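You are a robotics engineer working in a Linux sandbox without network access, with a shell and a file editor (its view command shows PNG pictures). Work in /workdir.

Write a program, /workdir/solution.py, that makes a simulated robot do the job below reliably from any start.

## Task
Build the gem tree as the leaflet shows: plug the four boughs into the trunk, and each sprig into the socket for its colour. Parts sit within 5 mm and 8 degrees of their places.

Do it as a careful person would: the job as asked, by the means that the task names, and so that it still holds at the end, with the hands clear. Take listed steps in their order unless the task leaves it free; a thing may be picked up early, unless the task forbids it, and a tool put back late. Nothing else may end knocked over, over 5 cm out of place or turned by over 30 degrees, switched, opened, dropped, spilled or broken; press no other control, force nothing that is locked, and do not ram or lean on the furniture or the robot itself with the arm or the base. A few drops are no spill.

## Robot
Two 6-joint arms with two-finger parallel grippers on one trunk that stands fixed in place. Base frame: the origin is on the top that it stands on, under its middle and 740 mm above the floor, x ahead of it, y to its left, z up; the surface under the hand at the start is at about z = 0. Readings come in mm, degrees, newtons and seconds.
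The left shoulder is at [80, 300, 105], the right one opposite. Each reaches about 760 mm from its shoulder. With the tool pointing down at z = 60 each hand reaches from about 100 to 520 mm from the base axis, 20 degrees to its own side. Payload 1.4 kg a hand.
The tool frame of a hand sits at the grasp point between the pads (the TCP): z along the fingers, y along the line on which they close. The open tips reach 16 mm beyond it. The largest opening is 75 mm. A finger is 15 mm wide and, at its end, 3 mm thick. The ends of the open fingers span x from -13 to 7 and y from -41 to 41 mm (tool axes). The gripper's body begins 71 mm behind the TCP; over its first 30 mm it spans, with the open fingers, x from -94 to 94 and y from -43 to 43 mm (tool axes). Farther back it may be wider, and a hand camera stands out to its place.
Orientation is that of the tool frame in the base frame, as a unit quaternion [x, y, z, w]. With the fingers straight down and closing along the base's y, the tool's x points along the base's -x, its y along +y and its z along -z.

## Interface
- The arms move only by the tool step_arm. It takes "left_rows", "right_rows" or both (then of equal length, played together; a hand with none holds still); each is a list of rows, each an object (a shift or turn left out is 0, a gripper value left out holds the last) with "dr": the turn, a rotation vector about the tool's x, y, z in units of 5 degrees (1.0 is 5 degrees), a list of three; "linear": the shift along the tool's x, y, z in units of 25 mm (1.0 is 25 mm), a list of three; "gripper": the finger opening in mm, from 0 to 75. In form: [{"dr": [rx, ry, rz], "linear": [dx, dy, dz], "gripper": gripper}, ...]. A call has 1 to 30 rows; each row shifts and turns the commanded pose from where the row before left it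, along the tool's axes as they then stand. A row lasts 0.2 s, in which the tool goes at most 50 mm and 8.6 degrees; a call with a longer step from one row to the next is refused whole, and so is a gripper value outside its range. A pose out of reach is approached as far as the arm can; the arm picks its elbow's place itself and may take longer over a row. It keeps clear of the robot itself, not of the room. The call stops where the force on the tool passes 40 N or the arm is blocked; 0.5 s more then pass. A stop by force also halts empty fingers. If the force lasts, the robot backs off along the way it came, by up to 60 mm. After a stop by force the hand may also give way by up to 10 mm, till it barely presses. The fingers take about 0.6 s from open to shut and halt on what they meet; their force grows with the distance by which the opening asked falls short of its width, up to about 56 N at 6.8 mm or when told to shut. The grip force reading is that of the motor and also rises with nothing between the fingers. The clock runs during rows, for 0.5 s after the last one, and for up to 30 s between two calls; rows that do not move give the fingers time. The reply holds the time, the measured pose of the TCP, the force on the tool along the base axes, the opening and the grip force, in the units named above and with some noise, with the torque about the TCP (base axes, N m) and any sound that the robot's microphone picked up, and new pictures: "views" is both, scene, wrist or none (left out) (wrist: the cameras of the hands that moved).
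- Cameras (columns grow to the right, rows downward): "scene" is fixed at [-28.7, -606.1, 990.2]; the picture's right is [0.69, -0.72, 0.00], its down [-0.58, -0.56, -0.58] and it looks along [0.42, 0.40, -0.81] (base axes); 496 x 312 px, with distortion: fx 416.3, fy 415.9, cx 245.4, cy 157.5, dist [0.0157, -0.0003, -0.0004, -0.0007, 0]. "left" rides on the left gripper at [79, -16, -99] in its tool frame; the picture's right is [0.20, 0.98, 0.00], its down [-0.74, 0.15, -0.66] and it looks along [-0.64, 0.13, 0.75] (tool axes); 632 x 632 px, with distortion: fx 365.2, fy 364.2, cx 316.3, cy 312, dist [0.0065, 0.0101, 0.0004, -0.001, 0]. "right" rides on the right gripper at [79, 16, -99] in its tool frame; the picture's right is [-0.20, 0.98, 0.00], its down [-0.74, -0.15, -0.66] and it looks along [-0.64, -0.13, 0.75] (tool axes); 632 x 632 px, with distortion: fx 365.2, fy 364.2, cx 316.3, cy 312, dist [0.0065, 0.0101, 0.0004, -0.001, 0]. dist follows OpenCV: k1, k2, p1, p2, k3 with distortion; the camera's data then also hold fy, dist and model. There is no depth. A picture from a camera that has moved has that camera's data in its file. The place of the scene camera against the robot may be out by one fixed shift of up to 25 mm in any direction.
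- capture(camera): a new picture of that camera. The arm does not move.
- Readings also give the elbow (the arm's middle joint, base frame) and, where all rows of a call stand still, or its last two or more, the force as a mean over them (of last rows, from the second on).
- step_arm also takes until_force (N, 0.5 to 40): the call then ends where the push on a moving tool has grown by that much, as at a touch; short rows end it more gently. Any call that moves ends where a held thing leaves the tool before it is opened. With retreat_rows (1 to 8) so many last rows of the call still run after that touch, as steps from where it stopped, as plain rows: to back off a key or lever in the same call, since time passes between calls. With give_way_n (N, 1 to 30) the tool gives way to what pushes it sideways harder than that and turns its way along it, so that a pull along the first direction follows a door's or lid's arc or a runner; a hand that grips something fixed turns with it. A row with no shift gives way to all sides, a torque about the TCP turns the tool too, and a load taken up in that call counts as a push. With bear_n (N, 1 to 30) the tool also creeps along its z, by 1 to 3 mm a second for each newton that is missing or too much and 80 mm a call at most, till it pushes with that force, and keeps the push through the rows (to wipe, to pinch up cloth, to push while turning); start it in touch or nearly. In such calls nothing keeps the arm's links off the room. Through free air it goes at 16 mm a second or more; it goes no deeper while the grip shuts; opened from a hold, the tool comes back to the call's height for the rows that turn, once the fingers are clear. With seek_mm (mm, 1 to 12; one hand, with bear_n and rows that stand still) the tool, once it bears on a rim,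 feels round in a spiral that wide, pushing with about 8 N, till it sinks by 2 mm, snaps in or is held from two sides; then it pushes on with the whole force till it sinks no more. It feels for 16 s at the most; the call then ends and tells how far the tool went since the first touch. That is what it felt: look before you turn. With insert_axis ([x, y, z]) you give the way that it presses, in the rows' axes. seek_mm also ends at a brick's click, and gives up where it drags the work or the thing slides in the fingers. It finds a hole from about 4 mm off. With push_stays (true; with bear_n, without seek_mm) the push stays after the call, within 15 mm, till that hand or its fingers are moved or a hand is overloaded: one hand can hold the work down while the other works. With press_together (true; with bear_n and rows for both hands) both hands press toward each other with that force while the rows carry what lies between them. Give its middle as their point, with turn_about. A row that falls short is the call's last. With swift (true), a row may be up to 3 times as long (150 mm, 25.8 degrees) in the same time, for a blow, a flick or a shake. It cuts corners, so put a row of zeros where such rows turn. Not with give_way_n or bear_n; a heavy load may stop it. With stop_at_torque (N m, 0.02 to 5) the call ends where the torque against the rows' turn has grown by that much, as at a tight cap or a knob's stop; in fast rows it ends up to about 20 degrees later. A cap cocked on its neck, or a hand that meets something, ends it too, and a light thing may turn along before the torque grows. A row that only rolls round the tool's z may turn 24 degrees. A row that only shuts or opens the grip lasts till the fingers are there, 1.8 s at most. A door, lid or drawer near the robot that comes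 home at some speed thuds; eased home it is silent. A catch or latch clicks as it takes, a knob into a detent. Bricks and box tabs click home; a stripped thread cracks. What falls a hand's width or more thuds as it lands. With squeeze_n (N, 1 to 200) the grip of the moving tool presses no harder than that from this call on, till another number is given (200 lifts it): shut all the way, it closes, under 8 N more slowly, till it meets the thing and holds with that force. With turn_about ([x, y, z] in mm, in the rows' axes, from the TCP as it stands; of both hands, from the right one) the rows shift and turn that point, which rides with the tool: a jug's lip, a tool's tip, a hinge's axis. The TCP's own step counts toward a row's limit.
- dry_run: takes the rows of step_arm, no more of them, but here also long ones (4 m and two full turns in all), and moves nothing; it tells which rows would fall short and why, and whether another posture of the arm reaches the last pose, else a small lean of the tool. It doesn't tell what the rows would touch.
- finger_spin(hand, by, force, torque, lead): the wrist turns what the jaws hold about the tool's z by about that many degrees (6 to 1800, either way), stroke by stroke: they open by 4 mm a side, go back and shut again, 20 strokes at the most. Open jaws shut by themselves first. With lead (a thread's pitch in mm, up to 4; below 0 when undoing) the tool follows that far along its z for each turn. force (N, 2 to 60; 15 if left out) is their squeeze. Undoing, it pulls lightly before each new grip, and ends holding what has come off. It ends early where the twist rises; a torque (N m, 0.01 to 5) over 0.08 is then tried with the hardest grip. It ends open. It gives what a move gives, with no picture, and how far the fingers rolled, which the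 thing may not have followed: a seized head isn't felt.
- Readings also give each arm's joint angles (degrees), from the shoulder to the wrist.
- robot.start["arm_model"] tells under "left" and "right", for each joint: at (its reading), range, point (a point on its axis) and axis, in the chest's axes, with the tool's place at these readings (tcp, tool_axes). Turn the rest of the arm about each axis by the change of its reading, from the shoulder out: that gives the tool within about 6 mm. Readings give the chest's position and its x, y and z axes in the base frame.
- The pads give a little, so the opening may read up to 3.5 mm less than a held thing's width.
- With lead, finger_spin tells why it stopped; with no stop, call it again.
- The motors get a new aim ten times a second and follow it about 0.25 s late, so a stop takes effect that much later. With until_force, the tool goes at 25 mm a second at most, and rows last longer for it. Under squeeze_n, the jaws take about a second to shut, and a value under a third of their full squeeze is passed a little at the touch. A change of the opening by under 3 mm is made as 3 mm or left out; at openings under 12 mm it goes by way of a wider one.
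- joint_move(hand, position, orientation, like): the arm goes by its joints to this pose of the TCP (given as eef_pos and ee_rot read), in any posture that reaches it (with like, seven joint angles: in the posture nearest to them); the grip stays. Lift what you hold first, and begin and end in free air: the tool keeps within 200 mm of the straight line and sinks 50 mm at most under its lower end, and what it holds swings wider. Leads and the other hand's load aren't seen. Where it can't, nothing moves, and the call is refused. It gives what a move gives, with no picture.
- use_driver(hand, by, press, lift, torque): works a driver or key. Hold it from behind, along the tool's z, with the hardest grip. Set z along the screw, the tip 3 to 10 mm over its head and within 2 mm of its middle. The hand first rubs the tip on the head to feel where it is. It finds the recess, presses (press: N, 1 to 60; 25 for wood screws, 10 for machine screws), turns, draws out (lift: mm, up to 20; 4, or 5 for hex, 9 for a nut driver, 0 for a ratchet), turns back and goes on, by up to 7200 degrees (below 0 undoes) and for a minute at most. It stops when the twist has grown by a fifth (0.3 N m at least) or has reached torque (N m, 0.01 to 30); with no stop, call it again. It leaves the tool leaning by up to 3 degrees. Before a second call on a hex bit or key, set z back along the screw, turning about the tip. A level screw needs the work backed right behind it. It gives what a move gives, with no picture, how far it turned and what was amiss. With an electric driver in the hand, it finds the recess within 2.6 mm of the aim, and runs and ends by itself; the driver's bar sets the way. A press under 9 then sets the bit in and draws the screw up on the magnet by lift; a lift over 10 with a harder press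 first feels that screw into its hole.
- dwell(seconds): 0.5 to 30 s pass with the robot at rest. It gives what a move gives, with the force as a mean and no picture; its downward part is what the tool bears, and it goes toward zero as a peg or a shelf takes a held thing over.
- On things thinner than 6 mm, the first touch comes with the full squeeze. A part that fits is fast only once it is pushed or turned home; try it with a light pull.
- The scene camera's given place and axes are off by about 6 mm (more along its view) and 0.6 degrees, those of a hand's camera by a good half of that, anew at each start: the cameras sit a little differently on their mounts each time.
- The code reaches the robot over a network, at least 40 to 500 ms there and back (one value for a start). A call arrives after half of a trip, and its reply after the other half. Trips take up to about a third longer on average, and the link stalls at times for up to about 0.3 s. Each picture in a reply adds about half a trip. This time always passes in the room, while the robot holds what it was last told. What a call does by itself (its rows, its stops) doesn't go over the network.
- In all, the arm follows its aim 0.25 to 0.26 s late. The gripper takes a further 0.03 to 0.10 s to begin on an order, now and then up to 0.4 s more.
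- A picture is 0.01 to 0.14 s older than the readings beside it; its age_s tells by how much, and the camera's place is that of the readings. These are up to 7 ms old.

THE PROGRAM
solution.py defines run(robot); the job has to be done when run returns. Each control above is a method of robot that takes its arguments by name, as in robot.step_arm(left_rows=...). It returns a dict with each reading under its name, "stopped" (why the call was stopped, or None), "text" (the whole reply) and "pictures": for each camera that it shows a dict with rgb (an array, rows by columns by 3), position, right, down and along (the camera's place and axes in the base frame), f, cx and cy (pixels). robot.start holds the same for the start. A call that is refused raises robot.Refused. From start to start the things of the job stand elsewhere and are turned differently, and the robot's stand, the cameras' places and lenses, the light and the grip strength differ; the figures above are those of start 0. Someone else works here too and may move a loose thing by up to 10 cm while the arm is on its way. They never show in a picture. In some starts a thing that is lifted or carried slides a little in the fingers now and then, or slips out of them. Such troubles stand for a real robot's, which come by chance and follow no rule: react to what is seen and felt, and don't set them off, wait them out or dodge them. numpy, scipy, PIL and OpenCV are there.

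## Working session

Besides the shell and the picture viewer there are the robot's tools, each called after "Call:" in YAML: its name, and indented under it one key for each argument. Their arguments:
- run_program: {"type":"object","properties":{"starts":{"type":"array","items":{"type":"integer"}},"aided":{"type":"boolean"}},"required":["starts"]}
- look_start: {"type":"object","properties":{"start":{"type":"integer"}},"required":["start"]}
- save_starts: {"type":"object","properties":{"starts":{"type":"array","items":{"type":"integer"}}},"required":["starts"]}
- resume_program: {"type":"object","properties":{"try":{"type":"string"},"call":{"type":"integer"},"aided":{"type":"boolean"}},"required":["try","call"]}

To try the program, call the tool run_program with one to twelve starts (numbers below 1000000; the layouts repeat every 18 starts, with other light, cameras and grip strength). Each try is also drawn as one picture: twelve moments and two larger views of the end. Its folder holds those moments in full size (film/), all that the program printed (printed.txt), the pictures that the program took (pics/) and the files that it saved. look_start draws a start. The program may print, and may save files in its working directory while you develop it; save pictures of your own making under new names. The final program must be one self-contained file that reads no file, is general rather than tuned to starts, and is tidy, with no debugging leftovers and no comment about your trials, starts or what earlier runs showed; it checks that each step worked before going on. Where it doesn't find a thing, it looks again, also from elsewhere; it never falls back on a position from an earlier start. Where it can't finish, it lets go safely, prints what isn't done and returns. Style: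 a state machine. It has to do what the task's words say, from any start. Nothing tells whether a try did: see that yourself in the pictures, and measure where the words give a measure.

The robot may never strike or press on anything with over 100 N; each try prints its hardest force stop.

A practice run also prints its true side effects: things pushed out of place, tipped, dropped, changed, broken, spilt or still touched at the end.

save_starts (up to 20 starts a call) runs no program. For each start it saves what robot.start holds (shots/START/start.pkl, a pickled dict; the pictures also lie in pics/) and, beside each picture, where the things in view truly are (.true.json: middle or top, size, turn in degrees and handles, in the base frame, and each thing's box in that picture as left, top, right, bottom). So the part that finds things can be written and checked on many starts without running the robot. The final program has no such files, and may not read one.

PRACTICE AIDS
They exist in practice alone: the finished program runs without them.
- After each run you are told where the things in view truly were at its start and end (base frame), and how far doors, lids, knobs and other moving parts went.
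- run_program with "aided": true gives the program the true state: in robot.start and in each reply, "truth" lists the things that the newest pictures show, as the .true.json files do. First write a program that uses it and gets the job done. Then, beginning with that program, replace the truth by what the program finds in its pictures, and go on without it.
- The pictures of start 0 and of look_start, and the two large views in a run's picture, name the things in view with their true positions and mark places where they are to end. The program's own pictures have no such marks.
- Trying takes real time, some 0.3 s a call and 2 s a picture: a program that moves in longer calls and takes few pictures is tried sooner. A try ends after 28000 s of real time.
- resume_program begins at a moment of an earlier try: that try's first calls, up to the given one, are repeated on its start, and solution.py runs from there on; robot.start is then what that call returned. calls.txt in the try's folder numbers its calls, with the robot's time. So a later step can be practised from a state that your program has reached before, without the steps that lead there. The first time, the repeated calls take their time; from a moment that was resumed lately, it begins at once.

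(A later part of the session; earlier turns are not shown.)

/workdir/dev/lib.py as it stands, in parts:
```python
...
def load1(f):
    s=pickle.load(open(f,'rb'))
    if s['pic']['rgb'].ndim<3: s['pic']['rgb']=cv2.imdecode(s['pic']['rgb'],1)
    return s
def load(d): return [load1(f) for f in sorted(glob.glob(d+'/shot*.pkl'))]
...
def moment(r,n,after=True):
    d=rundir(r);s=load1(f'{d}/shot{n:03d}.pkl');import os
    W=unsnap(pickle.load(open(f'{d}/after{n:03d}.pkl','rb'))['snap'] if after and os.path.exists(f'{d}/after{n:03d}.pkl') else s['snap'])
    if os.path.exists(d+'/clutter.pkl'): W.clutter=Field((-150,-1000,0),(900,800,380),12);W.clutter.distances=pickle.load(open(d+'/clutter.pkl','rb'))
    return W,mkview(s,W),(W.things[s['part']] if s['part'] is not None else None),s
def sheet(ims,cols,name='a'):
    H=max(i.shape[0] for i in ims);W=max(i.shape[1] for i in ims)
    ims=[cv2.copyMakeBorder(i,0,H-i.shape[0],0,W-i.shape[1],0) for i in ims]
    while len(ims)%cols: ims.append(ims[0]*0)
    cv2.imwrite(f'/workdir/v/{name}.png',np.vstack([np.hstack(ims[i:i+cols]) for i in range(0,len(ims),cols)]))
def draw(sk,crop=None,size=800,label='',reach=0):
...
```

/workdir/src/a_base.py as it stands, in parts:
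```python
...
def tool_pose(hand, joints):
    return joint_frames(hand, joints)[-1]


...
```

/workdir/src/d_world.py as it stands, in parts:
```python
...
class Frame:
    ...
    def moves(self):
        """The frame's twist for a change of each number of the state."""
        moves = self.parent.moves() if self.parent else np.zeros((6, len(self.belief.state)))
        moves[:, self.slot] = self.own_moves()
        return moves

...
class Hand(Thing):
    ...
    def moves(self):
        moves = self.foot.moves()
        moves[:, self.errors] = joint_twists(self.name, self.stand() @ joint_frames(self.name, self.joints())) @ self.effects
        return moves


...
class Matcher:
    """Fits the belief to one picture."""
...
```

```bash
cd /workdir/dev; cat > q.py <<'EOF'
from lib import *
ims=[]
for n in (16,22,24):
    W,v,p,s=moment('22:2',n);sk=Matcher(v,W.things).draw();ims.append(draw(sk,(240,130,260),520,str(n),4))
sheet(ims,3)
for n in (9,13,14,16,18,20,22,26,40,80,150):
    W,v,p,s=moment('22:2',n);h=W.hands['right'];g=W.hands['left'];print(n,W.belief.state[h.camera.slot],W.belief.state[h.errors][:18],W.belief.state[h.foot.slot][:3])
EOF
python3 q.py
```

```text
9 [ 4.12 -0.87 -5.56  0.31  0.1   0.24] [-0.64 -0.27 -0.06 -3.18 -1.37  0.56  0.   -0.    0.06 -0.06 -0.59  0.    0.14  0.03 -0.04  0.05 -0.02 -0.07] [ 0.1  -0.94  0.24]
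13 [ 3.94 -1.03 -5.58  0.24  0.17  0.2 ] [-0.72 -0.15  0.12 -3.14 -1.43  0.57  0.    0.02 -0.03  0.09 -0.45  0.    0.11  0.01 -0.    0.02 -0.03 -0.05] [ 0.09 -1.03  0.19]
14 [ 3.97 -1.02 -5.58  0.24  0.16  0.2 ] [-0.68 -0.21  0.17 -3.15 -1.44  0.56  0.    0.04 -0.03  0.07 -0.53  0.    0.11  0.01 -0.    0.01 -0.03 -0.05] [ 0.13 -1.2   0.44]
16 [ 3.96 -0.68 -5.59  0.38  0.16  0.2 ] [-0.79 -0.56  0.48 -3.42 -1.46  0.5   0.    0.05 -0.02  0.09 -0.82  0.    0.13  0.02 -0.02  0.03 -0.02 -0.06] [ 0.19 -1.12  0.48]
18 [ 4.02 -0.81 -5.58  0.34  0.14  0.2 ] [-0.78 -0.55  0.52 -3.46 -1.47  0.49  0.    0.05 -0.02  0.11 -0.71  0.    0.13  0.02 -0.02  0.03 -0.02 -0.06] [ 0.2  -1.16  0.5 ]
20 [ 4.09 -0.94 -5.56  0.29  0.12  0.2 ] [-0.77 -0.51  0.55 -3.5  -1.48  0.48  0.    0.05 -0.02  0.15 -0.61  0.    0.12  0.03 -0.01  0.03 -0.03 -0.06] [ 0.2  -1.19  0.59]
22 [ 4.15 -1.02 -5.54  0.26  0.09  0.19] [-0.7  -0.48  0.52 -3.52 -1.47  0.48  0.    0.04 -0.02  0.18 -0.57  0.    0.1   0.03 -0.02  0.04 -0.03 -0.05] [ 0.18 -1.2   0.63]
26 [ 4.15 -1.15 -5.52  0.21  0.09  0.18] [-0.68 -0.45  0.59 -3.57 -1.48  0.49  0.    0.04 -0.02  0.22 -0.46  0.    0.1   0.02 -0.02  0.04 -0.03 -0.05] [ 0.19 -1.33  0.75]
40 [ 3.67 -1.77 -5.41 -0.03  0.28  0.19] [-0.74 -0.27  0.94 -3.75 -1.46  0.57  0.    0.03 -0.04  0.36 -0.07  0.    0.09  0.01 -0.02  0.03 -0.04 -0.04] [ 0.12 -1.34  1.33]
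80 [ 3.43 -1.81 -5.33 -0.04  0.38  0.16] [-0.68 -0.16  0.63 -3.58 -1.44  0.68  0.    0.02 -0.01  0.29  0.03  0.    0.06  0.03  0.    0.02 -0.05 -0.02] [ 0.04 -1.47  1.35]
150 [ 3.34 -1.66 -5.35  0.02  0.41  0.13] [-0.68  0.06  0.58 -3.47 -1.38  0.73  0.    0.02 -0.04  0.23 -0.17  0.    0.05  0.02  0.    0.02 -0.05 -0.02] [ 0.05 -1.41  1.32]
```

View /workdir/v/a.png

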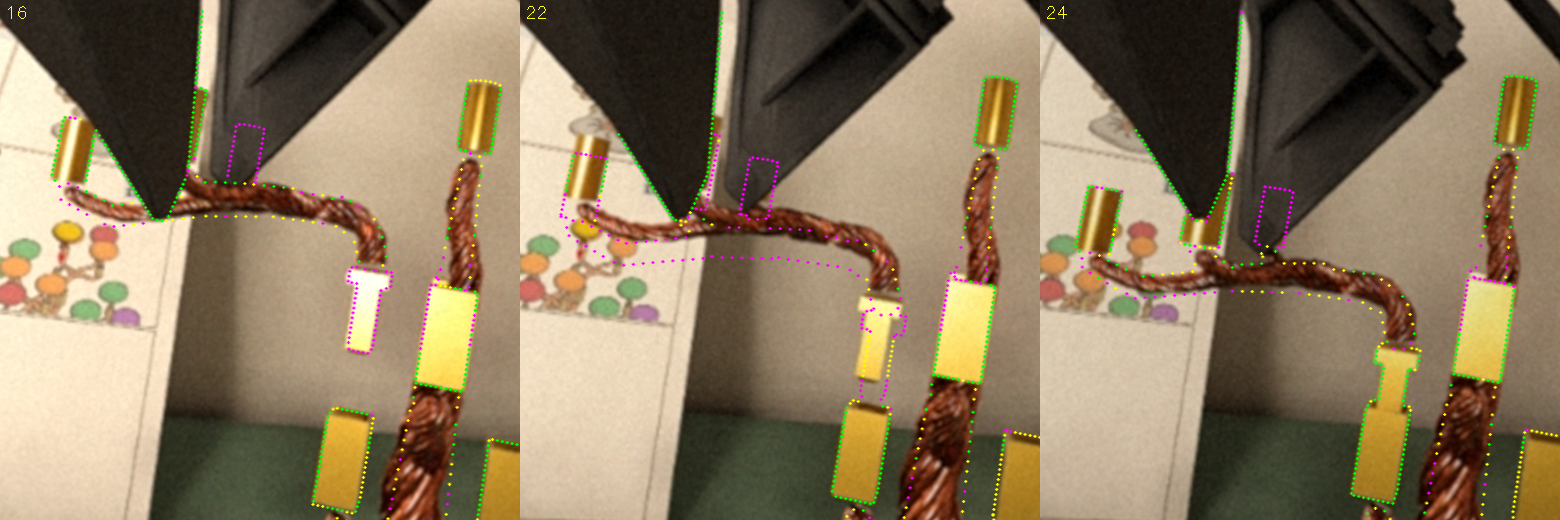

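```bash
cd /workdir/dev; cat > q.py <<'EOF'
from lib import *
M=pickle.load(open('../runs/022_start2/moves.pkl','rb'))
for m in M:
    if 110<m['t']<180 and m['hand']=='right': print(m['state'],round(m['t'],1),len(m['aims']),'aim',m['aims'][-1][1:4],tool_pose('right',m['aims'][-1])[:3,3].round(1),'got',m['after'][1:4],tool_pose('right',m['after'])[:3,3].round(1),m['force'])
for n in range(15,25): print(n,round(load1(f'../runs/022_start2/shot{n:03d}.pkl')['t'],1),load1(f'../runs/022_start2/shot{n:03d}.pkl')['pic'].get('age_s'),end='; ')
EOF
python3 q.py; sed -n 40,48p ../runs/022_start2/calls.txt | cut -c1-200
```

```text
bring 116.2 34 aim [32.47 27.78 85.24] [411.7 -13.  287.3] got [32.6 27.4 85.8] [412.6 -16.3 286.6] [-1.3 -1.1 -2.6]
bring 117.5 2 aim [32.47 27.78 85.24] [411.7 -13.  287.3] got [32.6  27.39 85.79] [412.6 -16.2 286.7] [-0.9 -1.  -2.3]
hover 131.7 16 aim [49.2  23.6  84.14] [453.7   9.3 175.7] got [49.71 23.21 84.41] [452.6  11.  173. ] [-0.7  0.  -0.6]
hover 133.0 2 aim [49.2  23.6  84.14] [453.7   9.3 175.7] got [49.71 23.2  84.4 ] [452.7  11.  173.1] [-0.5 -0.8 -0.2]
align 139.8 8 aim [40.32 43.03 71.68] [450.1  10.9 165. ] got [41.72 42.39 72.47] [451.   10.  155.9] [0.4 0.4 0. ]
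align 141.2 2 aim [40.93 41.93 71.49] [451.8  15.5 166.3] got [41.82 42.2  72.08] [452.   12.1 156.6] [ 0.4  0.3 -0.1]
align 142.6 1 aim [40.54 41.87 72.19] [451.6  11.  168.7] got [41.58 42.37 71.98] [452.9  10.6 157.8] [2.8 1.8 0.6]
align 143.7 1 aim [41.29 41.78 72.26] [449.8  14.2 163.1] got [41.41 42.62 71.93] [451.4  11.3 157.9] [-0.8 -0.4 -1.3]
align 145.1 2 aim [41.29 41.78 72.26] [449.8  14.2 163.1] got [41.39 42.62 71.93] [451.1  11.6 158.1] [ 0.   0.2 -0.6]
align 151.1 3 aim [42.54 39.98 73.04] [450.9  16.7 161.3] got [41.48 42.41 72.03] [450.5  12.6 158.3] [ 0.5  0.1 -1.4]
align 152.7 3 aim [42.86 39.56 73.22] [452.8  15.3 160.6] got [42.15 40.77 72.8 ] [452.3  13.  160.5] [-1.  -0.7 -2.2]
align 154.4 2 aim [42.99 39.51 73.24] [451.5  17.1 159.7] got [42.58 40.38 72.88] [452.4  14.4 158.9] [ 1.4  0.9 -0.2]
align 155.9 2 aim [43.04 40.   72.78] [453.1  16.1 157.3] got [42.5  41.23 72.43] [452.5  13.6 155.6] [ 1.1  0.5 -0.1]
align 157.3 2 aim [43.04 40.   72.78] [453.1  16.1 157.3] got [42.51 41.24 72.44] [452.5  13.5 155.4] [ 0.1 -0.6 -0.5]
align 163.4 4 aim [44.65 36.72 75.01] [456.7  13.2 158.7] got [44.63 37.   74.77] [456.2  14.3 157.3] [ 3.1  1.4 -0.2]
align 164.7 2 aim [43.54 38.17 74.03] [454.9  14.4 161.4] got [44.65 37.52 74.7 ] [455.3  13.9 154.5] [ 0.8  0.  -0.5]
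align 165.8 1 aim [43.42 38.31 74.57] [452.6  13.1 161.1] got [44.34 38.62 74.4 ] [453.6  13.2 151.8] [-0.4 -0.1 -0.4]
align 167.2 2 aim [43.36 37.15 74.27] [457.5  13.  168. ] got [44.08 38.27 74.28] [455.4  12.8 155.9] [-0.3  0.3 -0.7]
align 168.6 2 aim [43.36 37.15 74.27] [457.5  13.  168. ] got [44.08 38.27 74.27] [455.5  12.7 156. ] [-0.4  1.1 -0.1]
enter 174.3 7 aim [41.57 44.15 69.54] [458.3  12.1 151.5] got [42.61 43.84 70.25] [456.6  12.4 143.5] [3.6 2.1 1.1]
enter 176.6 2 aim [41.57 44.15 69.54] [458.3  12.1 151.5] got [42.81 43.1  70.79] [456.4  12.7 145.1] [ 0.9  1.  -0.2]
15 133.0 0.047; 16 135.6 0.031; 17 145.1 0.051; 18 147.8 0.021; 19 157.3 0.032; 20 159.9 0.039; 21 168.6 0.024; 22 170.7 0.022; 23 176.6 0.051; 24 178.9 0.049; 40 131.7 s step_arm
41 133.0 s step_arm
42 135.6 s step_arm
43 139.8 s step_arm
44 141.2 s step_arm
45 142.6 s step_arm
46 143.7 s step_arm
47 145.1 s step_arm
48 147.8 s step_arm
```

```bash
cd /workdir; wc -l src/*.py; cat build.sh; cat src/a_base.py src/b_parts.py
```

```text
   147 src/a_base.py
   146 src/b_parts.py
   162 src/c_see.py
   520 src/d_world.py
   340 src/e_plan.py
   149 src/f_arm.py
   596 src/g_job.py
  2060 total
#!/bin/sh
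# build.sh [dev files...]
cd /workdir; cat src/[a-z]_*.py "$@" > solution.py; python3 -m py_compile solution.py && wc -l solution.py
"""Builds the gem tree: four boughs into the trunk, then each sprig into the cup for its colour.

The hand cameras match solid models of the parts to their pictures.  One Kalman filter holds
the places of all things together with the errors of the arms and of the camera mounts.
A planner picks arm, grip and path for each part, and a state machine does and checks each step.
Units are mm, degrees and newtons; poses are 4 x 4 matrices in the base frame.
"""
import itertools
from contextlib import suppress
from types import SimpleNamespace

import cv2
import numpy as np
from numpy.linalg import inv, norm
from scipy import ndimage
from scipy.optimize import linear_sum_assignment
from scipy.sparse.csgraph import dijkstra
from scipy.spatial import ConvexHull
from scipy.spatial.distance import cdist
from scipy.spatial.transform import Rotation

RNG = np.random.default_rng(0)
X, Y, Z = 0, 1, 2


# ---------------------------------------------------------------- poses

def shift(x=0.0, y=0.0, z=0.0):
    x, y, z = np.broadcast_arrays(x, y, z)
    pose = np.tile(np.eye(4), x.shape + (1, 1))
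    pose[..., X, 3], pose[..., Y, 3], pose[..., Z, 3] = x, y, z
    return pose


def turn(axis, degrees):
    angle = np.radians(degrees)
    pose = np.tile(np.eye(4), angle.shape + (1, 1))
    i, j = (axis + 1) % 3, (axis + 2) % 3
    pose[..., i, i] = pose[..., j, j] = np.cos(angle)
    pose[..., j, i], pose[..., i, j] = np.sin(angle), -np.sin(angle)
    return pose


def to_pose(vector):
    """The pose of a shift and a rotation vector."""
    vector = np.asarray(vector, float)
    pose = np.tile(np.eye(4), vector.shape[:-1] + (1, 1))
    pose[..., :3, :3] = Rotation.from_rotvec(np.radians(vector[..., 3:])).as_matrix()
    pose[..., :3, 3] = vector[..., :3]
    return pose


def to_vector(pose):
    rotation = np.degrees(Rotation.from_matrix(pose[..., :3, :3]).as_rotvec())
    return np.concatenate([pose[..., :3, 3], rotation], -1)


def carry(pose, points):
    return np.asarray(points, float) @ pose[..., :3, :3].swapaxes(-1, -2) + pose[..., None, :3, 3]


def twists(axes, origin):
    """Columns: how the world moves for a shift along, and a turn about, each of these axes."""
    x, y, z = np.radians(origin)
    out = np.zeros((6, 6))
    out[:3, :3] = out[3:, 3:] = axes
    out[:3, 3:] = np.array([[0, -z, y], [z, 0, -x], [-y, x, 0]]) @ axes
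    return out


def angle_between(a, b):
    return np.degrees(np.arccos(np.clip(np.sum(a * b, -1) / (norm(a, axis=-1) * norm(b, axis=-1)), -1, 1)))


def grid(*ranges):
    return np.array(list(itertools.product(*ranges)), float)


# ---------------------------------------------------------------- the arms' kinematics

SIDE = {"right": 1, "left": -1}
JOINT_AXES = (Z, Y, Y, Y, X, Z)
ELBOW = 2
JOINT_LOW = np.array([-147.0, -87, 21, -87, 3, -117])
JOINT_HIGH = np.array([172.0, 117, 174, 87, 177, 117])
LINKS = shift([60, 20, 0, -60, 0, 0, 44], 0, [105, 0, 264, 245, 74, 0, 166.3])
CAMERA = {"right": to_pose([79, 16, -100, -29.5, -36.27, 96.8]),
          "left": to_pose([79, -16, -100, -34.3, -27.96, 74.7])}


def joint_signs(hand):
    side = SIDE[hand]
    return np.array([side, 1, 1, 1, side, side])


def joint_frames(hand, joints):
    """The frames of the six joints and of the tool."""
    angles = (np.asarray(joints, float) - [0, 0, 0, 0, 90, 0]) * joint_signs(hand)
    frames = [shift(y=-300 * SIDE[hand])]
    for k, axis in enumerate(JOINT_AXES):
        frames.append(frames[-1] @ LINKS[k] @ turn(axis, angles[..., k]))
    return frames[1:] + [frames[-1] @ LINKS[6]]


def tool_pose(hand, joints):
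    return joint_frames(hand, joints)[-1]


def joint_twists(hand, frames):
    columns = [twists(f[:3, :3], f[:3, 3])[:, 3 + axis] for f, axis in zip(frames, JOINT_AXES)]
    return np.array(columns).T * joint_signs(hand)


def point_slopes(hand, joints, point=(0, 0, 0)):
    """How far a point of the tool moves for a degree of each joint."""
    frames = joint_frames(hand, joints)
    return (inv(twists(np.eye(3), carry(frames[-1], [point])[0])) @ joint_twists(hand, frames))[:3]


def solve_joints(hand, pose):
    """The joint angles for a tool pose, NaN where the arm is too short."""
    mirror = np.diag([1.0, SIDE[hand], 1, 1])
    wrist = inv(LINKS[0]) @ shift(y=300) @ mirror @ pose @ mirror @ inv(LINKS[6])
    swing = np.degrees(np.arctan2(wrist[..., Y, 3], wrist[..., X, 3]))
    wrist = turn(Z, -swing) @ wrist
    pitch = np.arctan2(wrist[..., X, Z], wrist[..., Z, Z]) % (2 * np.pi)
    out = wrist[..., X, 3] - LINKS[1, X, 3] - LINKS[4, Z, 3] * np.sin(pitch)
    up = wrist[..., Z, 3] - LINKS[4, Z, 3] * np.cos(pitch)
    upper, fore = LINKS[2, Z, 3], norm(LINKS[3, :3, 3])
    cosine = (out ** 2 + up ** 2 - upper ** 2 - fore ** 2) / (2 * upper * fore)
    bend = np.arccos(np.where(abs(cosine) < 1, cosine, np.nan))
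    shoulder = np.arctan2(out, up) - np.arctan2(fore * np.sin(bend), upper + fore * np.cos(bend))
    elbow = bend - np.arctan2(LINKS[3, X, 3], LINKS[3, Z, 3])
    yaw = np.arccos(np.clip(wrist[..., Y, Z], -1, 1))
    roll = np.arctan2(wrist[..., Y, X], wrist[..., Y, Y])
    return np.stack([swing, *np.degrees([shoulder, elbow, pitch - shoulder - elbow, yaw, roll])], -1)


def gravity_torques(hand, frames):
    """N m on each joint from the weight of the links beyond it."""
    masses = [(1, 1.2, (0, 0, 132)), (2, 1.0, (-30, 0, 122)), (3, 0.46, (-40, 0, 74)),
              (4, 0.35, (0, 0, 15)), (4, 0.6, (0, 0, 70))]
    moves, torques = joint_twists(hand, frames), np.zeros(6)
    for link, mass, centre in masses:
        rise = moves[Z] + np.cross(np.radians(moves[3:].T), carry(frames[link], [centre])[0])[:, Z]
        torques[:link + 1] -= np.degrees(mass * 9.81e-3 * rise[:link + 1])
    return torques


# ---------------------------------------------------------------- solid models of the parts and the hand

BRASS, COPPER, WOOD, HOLE, DARK, TABLE, GREEN, PURPLE, ORANGE, RED, YELLOW, ANY_GEM, OTHER = range(13)
GEMS = {GREEN: "green", PURPLE: "purple", ORANGE: "orange", RED: "red", YELLOW: "yellow"}

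CUP = np.array([5.0, 20.0])                       # radius, height
SOCKET = np.array([5.95, 24.0])                   # half width, height
SQUARE_PEG = np.array([3.3, 19.5])                # half width, length
SQUARE_COLLAR = np.array([5.8, 4.2])
ROUND_PEG = np.array([2.33, 15.2])
ROUND_COLLAR = np.array([4.75, 2.7, 2.5, 5.1])    # radius and height of its rim, then of its cone
BALL = np.array([19.5, 13.0, 32.0])               # radius, half height, height of its middle over the collar

# A bough's frame lies under its collar, x toward its tip.  Limbs are rows of x, y, z and radius.
BOUGH_CUPS = {"long": np.array([[53.6, 32, 46.1], [99.6, 0, 36.6]]),
              "short": np.array([[38.0, 31, 47.5], [82.9, 0, 37.4]])}
MAIN_LIMB = {"long": np.array([[0.5, 0, 8.4, 4.5], [3.5, 0, 15.7, 4.3], [12.2, 0, 20.2, 4.5], [32.6, 2.4, 19.3, 4],
                               [53, 3.3, 15.9, 3.4], [83.2, 0, 8.2, 3.3], [99.4, 0, 13.4, 2.9]]),
             "short": np.array([[0.0, 0, 8.6, 3.9], [0.8, 0, 12.8, 3.8], [10.2, 0, 19.7, 4.3], [24, 1.3, 20.7, 3.5],
                                [45.4, 2.6, 15.8, 3.5], [64.5, 0.3, 10.2, 3.3], [81.4, 0, 13.6, 2.6]])}
SIDE_LIMB = {"long": np.array([[27, 0.6, 21.8, 3.3], [38.1, 15.8, 20.6, 3], [46.7, 27.2, 19.4, 2.5], [53.4, 32, 23.5, 2.3]]),
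             "short": np.array([[21, 0, 20.3, 3.2], [28, 11.3, 22.4, 2.8], [33, 24.8, 20.3, 2.5], [37.7, 31.3, 24.7, 2.3]])}
BOUGH_SAG = {"long": 3.6, "short": 3.0}

TRUNK_SOCKETS = np.array([[23.0, 0, 98], [0, 23, 140]])
TRUNK_TOP = np.array([0.0, 0, 200])
TRUNK_STEM = np.array([[0.0, 0, 36, 8], [0, 0, 68, 9], [0, 0, 108, 7], [0, 0, 148, 4.5], [0, 0, 176, 3]])
TRUNK_ARMS = np.array([[[4.0, 0, 48, 4.2], [15.4, 0, 57.5, 4.7], [21, 0, 66, 3.7]],
                       [[0.0, 5, 91, 4], [0, 16, 100, 4.2], [0, 22, 109, 2.9]]])
STONE = np.array([90.0, 72.0, 33.0])

TABLE_CORNERS = np.array([[-50, -850], [720, 600]])  # of the stretch that is searched
BOARD_TOP = np.array([24.3, 21.8])                # the boughs' board, the sprigs' board
BOARD_HALF = np.array([[140.6, 65.8], [137.8, 74.7]])
BOUGH_HOLES = np.array([[-122.7, 49.1], [-40.9, -44.6], [40.9, 49.1], [122.7, -44.6]])
SPRIG_HOLES = np.array([(61.0 * i, 60.0 * j) for i in range(-2, 3) for j in range(-1, 2) if i * j != -2])

# Sections of a finger in tool axes: z, then x and thickness of its front edge, then those of its back edge.
FINGER = np.array([[14.2, 6.05, 2.5, -5.65, 0.2], [-11, 6.4, 6.7, -26.8, 8.3], [-35, 6.25, 16.3, -43, 19],
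                   [-51, 5.9, 23.5, -77, 21.6], [-68, -0.8, 29.4, -96, 18]])


def piece(points, material, sigma, ground=0.0):
    """A convex piece of a thing; sigma tells how true its outline is (mm), None if it is not to be matched.
    Ground pieces are drawn beneath all others, the one with the larger number first."""
    return SimpleNamespace(points=np.asarray(points, float), material=material, sigma=sigma, ground=ground)


def lathe(profile, at=(0, 0, 0), sides=20):
    """Points of a solid whose profile is a list of radius and height."""
    angles = (np.arange(sides) + 0.5) * 2 * np.pi / sides
    grow = np.sqrt(2) if sides == 4 else 1
    return np.array([[r * grow * np.cos(a), r * grow * np.sin(a), z] for r, z in profile for a in angles]) + at


def tube(size, top, sides=20):
    return lathe([(size[0], 0), (size[0], -size[1])], top, sides)


def peg(size, sides=20):
    return lathe([(size[0], 0), (size[0], 0.8 - size[1]), (size[0] - 0.7, -size[1])], sides=sides)


def oval(radius, height):
    return [(radius * np.cos(a), height * np.sin(a)) for a in np.radians([-72, -45, -15, 15, 45, 72])]


def limb(rows, sigma):
    sphere = lathe(oval(1, 1), sides=8)
    return [piece(np.vstack([a[:3] + a[3] * sphere, b[:3] + b[3] * sphere]), COPPER, sigma)
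            for a, b in zip(rows, rows[1:])]


def box(low, high):
    return grid(*zip(low, high))


def beads(shape):
    """Spheres, as rows of x, y, z and radius, that fill a shape but for its ground pieces."""
    rows = []
    for part in shape:
        middle = part.points.mean(0)
        if part.material >= GREEN:
            rows += [[*centre, BALL[1] + 0.5] for centre in lathe([(BALL[0] - BALL[1] + 1, 0)], middle, 7)]
        elif not part.ground:
            offsets = part.points - middle
            axis = np.linalg.svd(offsets, full_matrices=False)[2][0]
            radius = norm(np.cross(offsets, axis), axis=1).max()
            half = max(np.ptp(offsets @ axis) / 2 - 0.7 * radius, 0)
            rows += [[*(middle + t * axis), radius] for t in np.linspace(-half, half, int(1.8 + half / 3.5))]
    return np.reshape(rows, (-1, 4))


def carry_beads(pose, rows):
    centres = carry(pose, rows[:, :3])
    return np.concatenate([centres, np.broadcast_to(rows[:, 3:], centres.shape[:-1] + (1,))], -1)


def bough_cups(kind):
    side, tip = BOUGH_CUPS[kind]
    return np.array([side, side * [1, -1, 1], tip])


def bough_shape(kind):
    """The pieces of a bough; as in a sprig, the peg comes first."""
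    return ([piece(peg(SQUARE_PEG, 4), BRASS, 0.1), piece(tube(SQUARE_COLLAR, (0, 0, SQUARE_COLLAR[1]), 4), BRASS, 0.15)]
            + [piece(tube(CUP, top), BRASS, 0.1) for top in bough_cups(kind)]
            + limb(MAIN_LIMB[kind], 0.7) + limb(SIDE_LIMB[kind], 0.7) + limb(SIDE_LIMB[kind] * [1, -1, 1, 1], 0.7))


def sprig_shape(colour):
    rim, rim_top, cone, cone_top = ROUND_COLLAR
    return [piece(peg(ROUND_PEG), BRASS, 0.1), piece(lathe([(rim, 0), (rim, rim_top), (cone, cone_top)]), BRASS, 0.12),
            piece(lathe([(2.3, cone_top), (2.3, BALL[2] - BALL[1] + 2)], sides=10), COPPER, 1.0),
            piece(lathe(oval(*BALL[:2]), (0, 0, BALL[2]), 14), colour, 3.0)]


def trunk_shape():
    stone = lathe([(0.9, 0), (1, 0.3), (0.9, 0.75), (0.55, 1)]) * STONE
    pieces = [piece(stone, DARK, 8.0, ground=1), piece(tube(CUP, TRUNK_TOP), BRASS, 0.1)] + limb(TRUNK_STEM, 2.5)
    for side in (1, -1):
        pieces += [piece(tube(SOCKET, top * [side, side, 1], 4), BRASS, 0.1) for top in TRUNK_SOCKETS]
        for arm in TRUNK_ARMS:
            pieces += limb(arm * [side, side, 1, 1], 1.5)
    return pieces


def board_shape(index):
    rim = [corner for side in (1, -1) for t in np.linspace(-1, 1, 17) for corner in ((t, side), (side, t))]
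    points = [[*(BOARD_HALF[index] * xy), z] for xy in rim for z in (0, BOARD_TOP[index])]
    holes, radius, sides = ((BOUGH_HOLES, 3.8, 4), (SPRIG_HOLES, 2.8, 12))[index]
    mouths = [lathe([(radius, BOARD_TOP[index])], (*hole, 0), sides) for hole in holes]
    return [piece(points, WOOD, 0.5, ground=1)] + [piece(mouth, HOLE, 0.2, ground=0.5) for mouth in mouths]


def hand_shape(opening):
    """The fingers, the blades first, and the gripper's body, in tool axes."""
    sections = np.array([[(front, 0, z), (front, wide, z), (back, 0, z), (back, thin, z)]
                         for z, front, wide, back, thin in FINGER]) + [0, opening / 2, 0]
    fingers = [piece(np.vstack(sections[k:k + 2]) * [1, side, 1], DARK, 0.25 if k == 0 else None)
               for k in range(len(sections) - 1) for side in (1, -1)]
    half = max(opening / 2 + 26, 43)
    return fingers + [piece(box((-88, -half, -82), (3, half, -67)), DARK, None),
                      piece(box((-88, -43, -110), (3, 43, -82)), DARK, None)]
```

```bash
cd /workdir; cat src/c_see.py
```

```text
# ---------------------------------------------------------------- pictures

class Eye:
    """Tells materials by their tints: log red over green, log green over blue and log brightness.
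    The camera's colour cast is read from the table, which in turn is known by the gripper's grey."""

    TABLE_TINT = np.array([-0.22, 0.10])
    COLOURS = [(BRASS, (58, 98), (0.74, 9)), (BRASS, (68, 98), (0.36, 9)), (COPPER, (10, 45), (0.34, 9)),
               (WOOD, (46, 66), (0.22, 0.68)), (GREEN, (120, 162), (0.45, 9)), (PURPLE, (-85, -35), (0.38, 9)),
               (ORANGE, (20, 60), (0.72, 9)), (RED, (-20, 13), (0.5, 9)), (YELLOW, (70, 95), (0.6, 9))]

    def __init__(self):
        self.casts = []

    def tints(self, rgb):
        red, green, blue = cv2.split(np.log(cv2.GaussianBlur(rgb.astype(np.float32), (0, 0), 0.7) + 4))
        tints = np.dstack([red - green, green - blue, np.maximum(red, green) - np.float32(np.log(100))])
        cast = np.median(self.casts, 0) if self.casts else np.median(tints[540:620, 220:420, :2], (0, 1))
        spots = cv2.blur(tints[:460], (5, 5))[::4, ::4, :2].reshape(-1, 2) - self.TABLE_TINT
        table = spots[norm(spots - cast, axis=1) < 0.12]
        if len(table) > 1000:
            self.casts.append(np.median(table, 0))
            cast = np.median(self.casts, 0)
        return tints - np.append(cast, 0).astype(np.float32)

    def material_maps(self, rgb):
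        """For each material, how well each pixel suits it, from 0 to 255."""
        u, v, light = cv2.split(self.tints(rgb))
        hue, depth = np.degrees(np.arctan2(v, u)), np.hypot(u, v)

        def within(values, low, high, edge):
            return np.clip(np.minimum(values - low, high - values) / edge + 0.5, 0, 1)

        maps = np.zeros((OTHER,) + u.shape, np.float32)
        for material, hues, depths in self.COLOURS:
            maps[material] = np.maximum(maps[material], within(hue, *hues, 7) * within(depth, *depths, 0.13))
        maps[DARK] = within(depth, -1, 0.15, 0.08) * within(light, -9, 0.25, 0.4)
        maps[TABLE] = within(np.hypot(u - self.TABLE_TINT[0], v - self.TABLE_TINT[1]), -1, 0.11, 0.08)
        for gem in GEMS:
            maps[gem] = np.minimum(cv2.GaussianBlur(maps[gem], (0, 0), 3) * 3, 1)
        maps[HOLE] = within(cv2.blur(light, (25, 25)) - light, 0.22, 9, 0.25)
        maps[ANY_GEM] = maps[list(GEMS)].max(0)
        return (255 * maps).astype(np.uint8)


class View:
    """A hand camera's picture without distortion, with a map of each material's likelihood."""

    def __init__(self, picture, eye):
        self.focal = np.array([picture["f"], picture["fy"]])
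        self.centre = np.array([picture["cx"], picture["cy"]])
        lens = np.array([[self.focal[0], 0, self.centre[0]], [0, self.focal[1], self.centre[1]], [0, 0, 1]])
        self.size = np.array(picture["rgb"].shape[1::-1])
        warp = cv2.initUndistortRectifyMap(lens, np.array(picture["dist"], float), None, lens, tuple(self.size), cv2.CV_32FC1)
        self.rgb = cv2.remap(np.ascontiguousarray(picture["rgb"], np.uint8), *warp, cv2.INTER_CUBIC,
                             borderMode=cv2.BORDER_REPLICATE)
        self.maps = eye.material_maps(self.rgb)
        self.blurred = {0: self.maps}

    def project(self, points):
        """Pixels of points given in the camera's axes."""
        return points[..., :2] / np.maximum(points[..., 2:], 1) * self.focal + self.centre

    def inside(self, pixels, margin=0):
        return ((pixels >= margin) & (pixels <= self.size - 1 - margin)).all(-1)

    def at(self, image, pixels):
        cells = np.clip(np.rint(pixels), 0, self.size - 1).astype(int)
        return image[cells[..., 1], cells[..., 0]]

    def material(self, materials, pixels, blur=0):
        """How likely the materials are at the pixels, which are a table of places."""
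        if blur not in self.blurred:
            self.blurred[blur] = np.array([cv2.convertScaleAbs(cv2.GaussianBlur(m, (0, 0), blur), alpha=1.5) for m in self.maps])
        pixels = np.clip(pixels, 0, self.size - 1).astype(np.float32)
        rows = pixels[..., 1] + (materials * self.size[1]).astype(np.float32)
        return cv2.remap(self.blurred[blur].reshape(-1, self.size[0]), pixels[..., 0], rows, cv2.INTER_LINEAR) / np.float32(255)


class Sketch:
    """Things drawn as a camera should see them, and points along their visible outlines."""

    def __init__(self, view, camera, things):
        self.view = view
        self.ids = np.zeros(view.size[::-1], np.uint16)
        drawn, to_camera = [], inv(camera)
        for index, (pose, shape) in enumerate(things):
            pose = to_camera @ pose
            for number, part in shape:
                points = carry(pose, part.points)
                near = np.flatnonzero(points[:, Z] > 12)
                pixels = view.project(points[near]).astype(np.float32)
                if len(near) < 4 or (pixels.max(0) < 0).any() or (pixels.min(0) > view.size).any():
                    continue
                hull = cv2.convexHull(pixels, returnPoints=False)[:, 0]
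                depth = norm(points.mean(0)) + 2000 * part.ground
                drawn.append((depth, index, number, part, points[near[hull]], pixels[hull]))
        drawn.sort(key=lambda item: -item[0])
        for k, item in enumerate(drawn):
            cv2.fillConvexPoly(self.ids, np.rint(item[-1] * 8).astype(np.int32), k + 1, shift=3)
        self.owners = np.array([-1] + [item[1] for item in drawn])
        self.numbers = np.array([-1] + [item[2] for item in drawn])
        self.materials = np.array([OTHER] + [item[3].material for item in drawn])
        self.grounds = np.array([0] + [item[3].ground for item in drawn]) > 0
        self.sigmas = np.array([0] + [item[3].sigma or 0 for item in drawn])
        self.trace([item[4:] for item in drawn])

    def trace(self, outlines):
        """Sets points along the outlines and keeps those that lie against another material."""
        view = self.view
        ids = np.repeat(np.arange(len(outlines)) + 1, [len(item[0]) for item in outlines])
        points, pixels = (np.concatenate(column) for column in zip(*outlines))
        following = np.where(np.roll(ids, -1) == ids, np.arange(len(ids)) + 1, np.searchsorted(ids, ids))
        sides = pixels[following] - pixels
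        lengths = norm(sides, axis=1) + 1e-6
        spacing = np.maximum(np.bincount(ids, lengths) / 150, np.where(self.sigmas > 0.3, 5, 2.5))
        counts = lengths / spacing[ids] * (self.sigmas[ids] > 0)
        ends = np.cumsum(counts)
        marks = np.arange(0.5, ends[-1])
        side = np.searchsorted(ends, marks)
        share = 1 - (ends[side] - marks) / counts[side]
        places = points[side] + share[:, None] * (points[following[side]] - points[side])
        spots, own = view.project(places), ids[side]
        normals = sides[side, ::-1] * [1, -1] / lengths[side, None]
        inner, outer = view.at(self.ids, spots - 1.5 * normals), view.at(self.ids, spots + 2.5 * normals)
        keep = view.inside(spots, 5) & (inner == own) & (outer < own) & (self.materials[outer] != self.materials[own])
        self.piece, self.points, self.pixels, self.normals = own[keep], places[keep], spots[keep], normals[keep]
        self.material, self.owner = self.materials[self.piece], self.owners[self.piece]
        self.scale = view.focal[0] / self.points[:, Z]
        self.weights = np.interp(self.sigmas[self.piece], [0.5, 0.7, 1.5], [1, 0.5, 0]) * np.minimum(self.scale / 1.2, 1) ** 2

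    def find_edges(self, reach):
        """For each outline point, how far out the picture's edge lies (px) and whether there is one."""
        if not len(self.pixels):
            return np.zeros(0), np.zeros(0, bool)
        view = self.view
        steps = np.arange(-reach - 3, reach + 4)
        lines = (self.pixels[:, None] + steps[:, None] * self.normals[:, None]).astype(np.float32)
        likely = view.material(self.material[:, None], lines)
        band = (likely[:, :-2] + likely[:, 1:-1] + likely[:, 2:]) / 3
        drop = band[:, :-4] - band[:, 4:]
        colours = cv2.remap(view.rgb, lines[..., 0], lines[..., 1], cv2.INTER_LINEAR).astype(np.float32)
        slope = norm(colours[:, 4:-2] - colours[:, 2:-4], axis=2)
        rough = (self.material == COPPER) | (self.material >= GREEN)
        slope = np.where(rough[:, None], np.maximum(drop, 0), slope) + 1e-6
        merit = np.maximum(drop, 0) * np.sqrt(slope) * np.exp(-0.5 * (steps[3:-3] / reach) ** 2)
        rows, best = np.arange(len(merit)), merit.argmax(1)
        found = (drop[rows, best] > 0.3) & (best > 0) & (best < 2 * reach)
        window = np.clip(best[:, None] + np.arange(-2, 3), 0, 2 * reach)
        weights = np.take_along_axis(slope, window, 1)
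        weights = np.maximum(weights - 0.4 * weights.max(1, keepdims=True), 0)
        return (weights * window).sum(1) / weights.sum(1) - reach, found

    def pixel_moves(self, camera):
        """How each outline point moves in the picture for a twist of its thing against the camera."""
        rays = np.zeros((len(self.points), 2, 3))
        rays[:, 0, 0] = rays[:, 1, 1] = 1
        rays[:, :, 2] = -self.points[:, :2] / self.points[:, 2:]
        along = self.scale[:, None, None] * rays @ camera[:3, :3].T
        return np.concatenate([along, np.radians(np.cross(carry(camera, self.points)[:, None], along))], 2)
```

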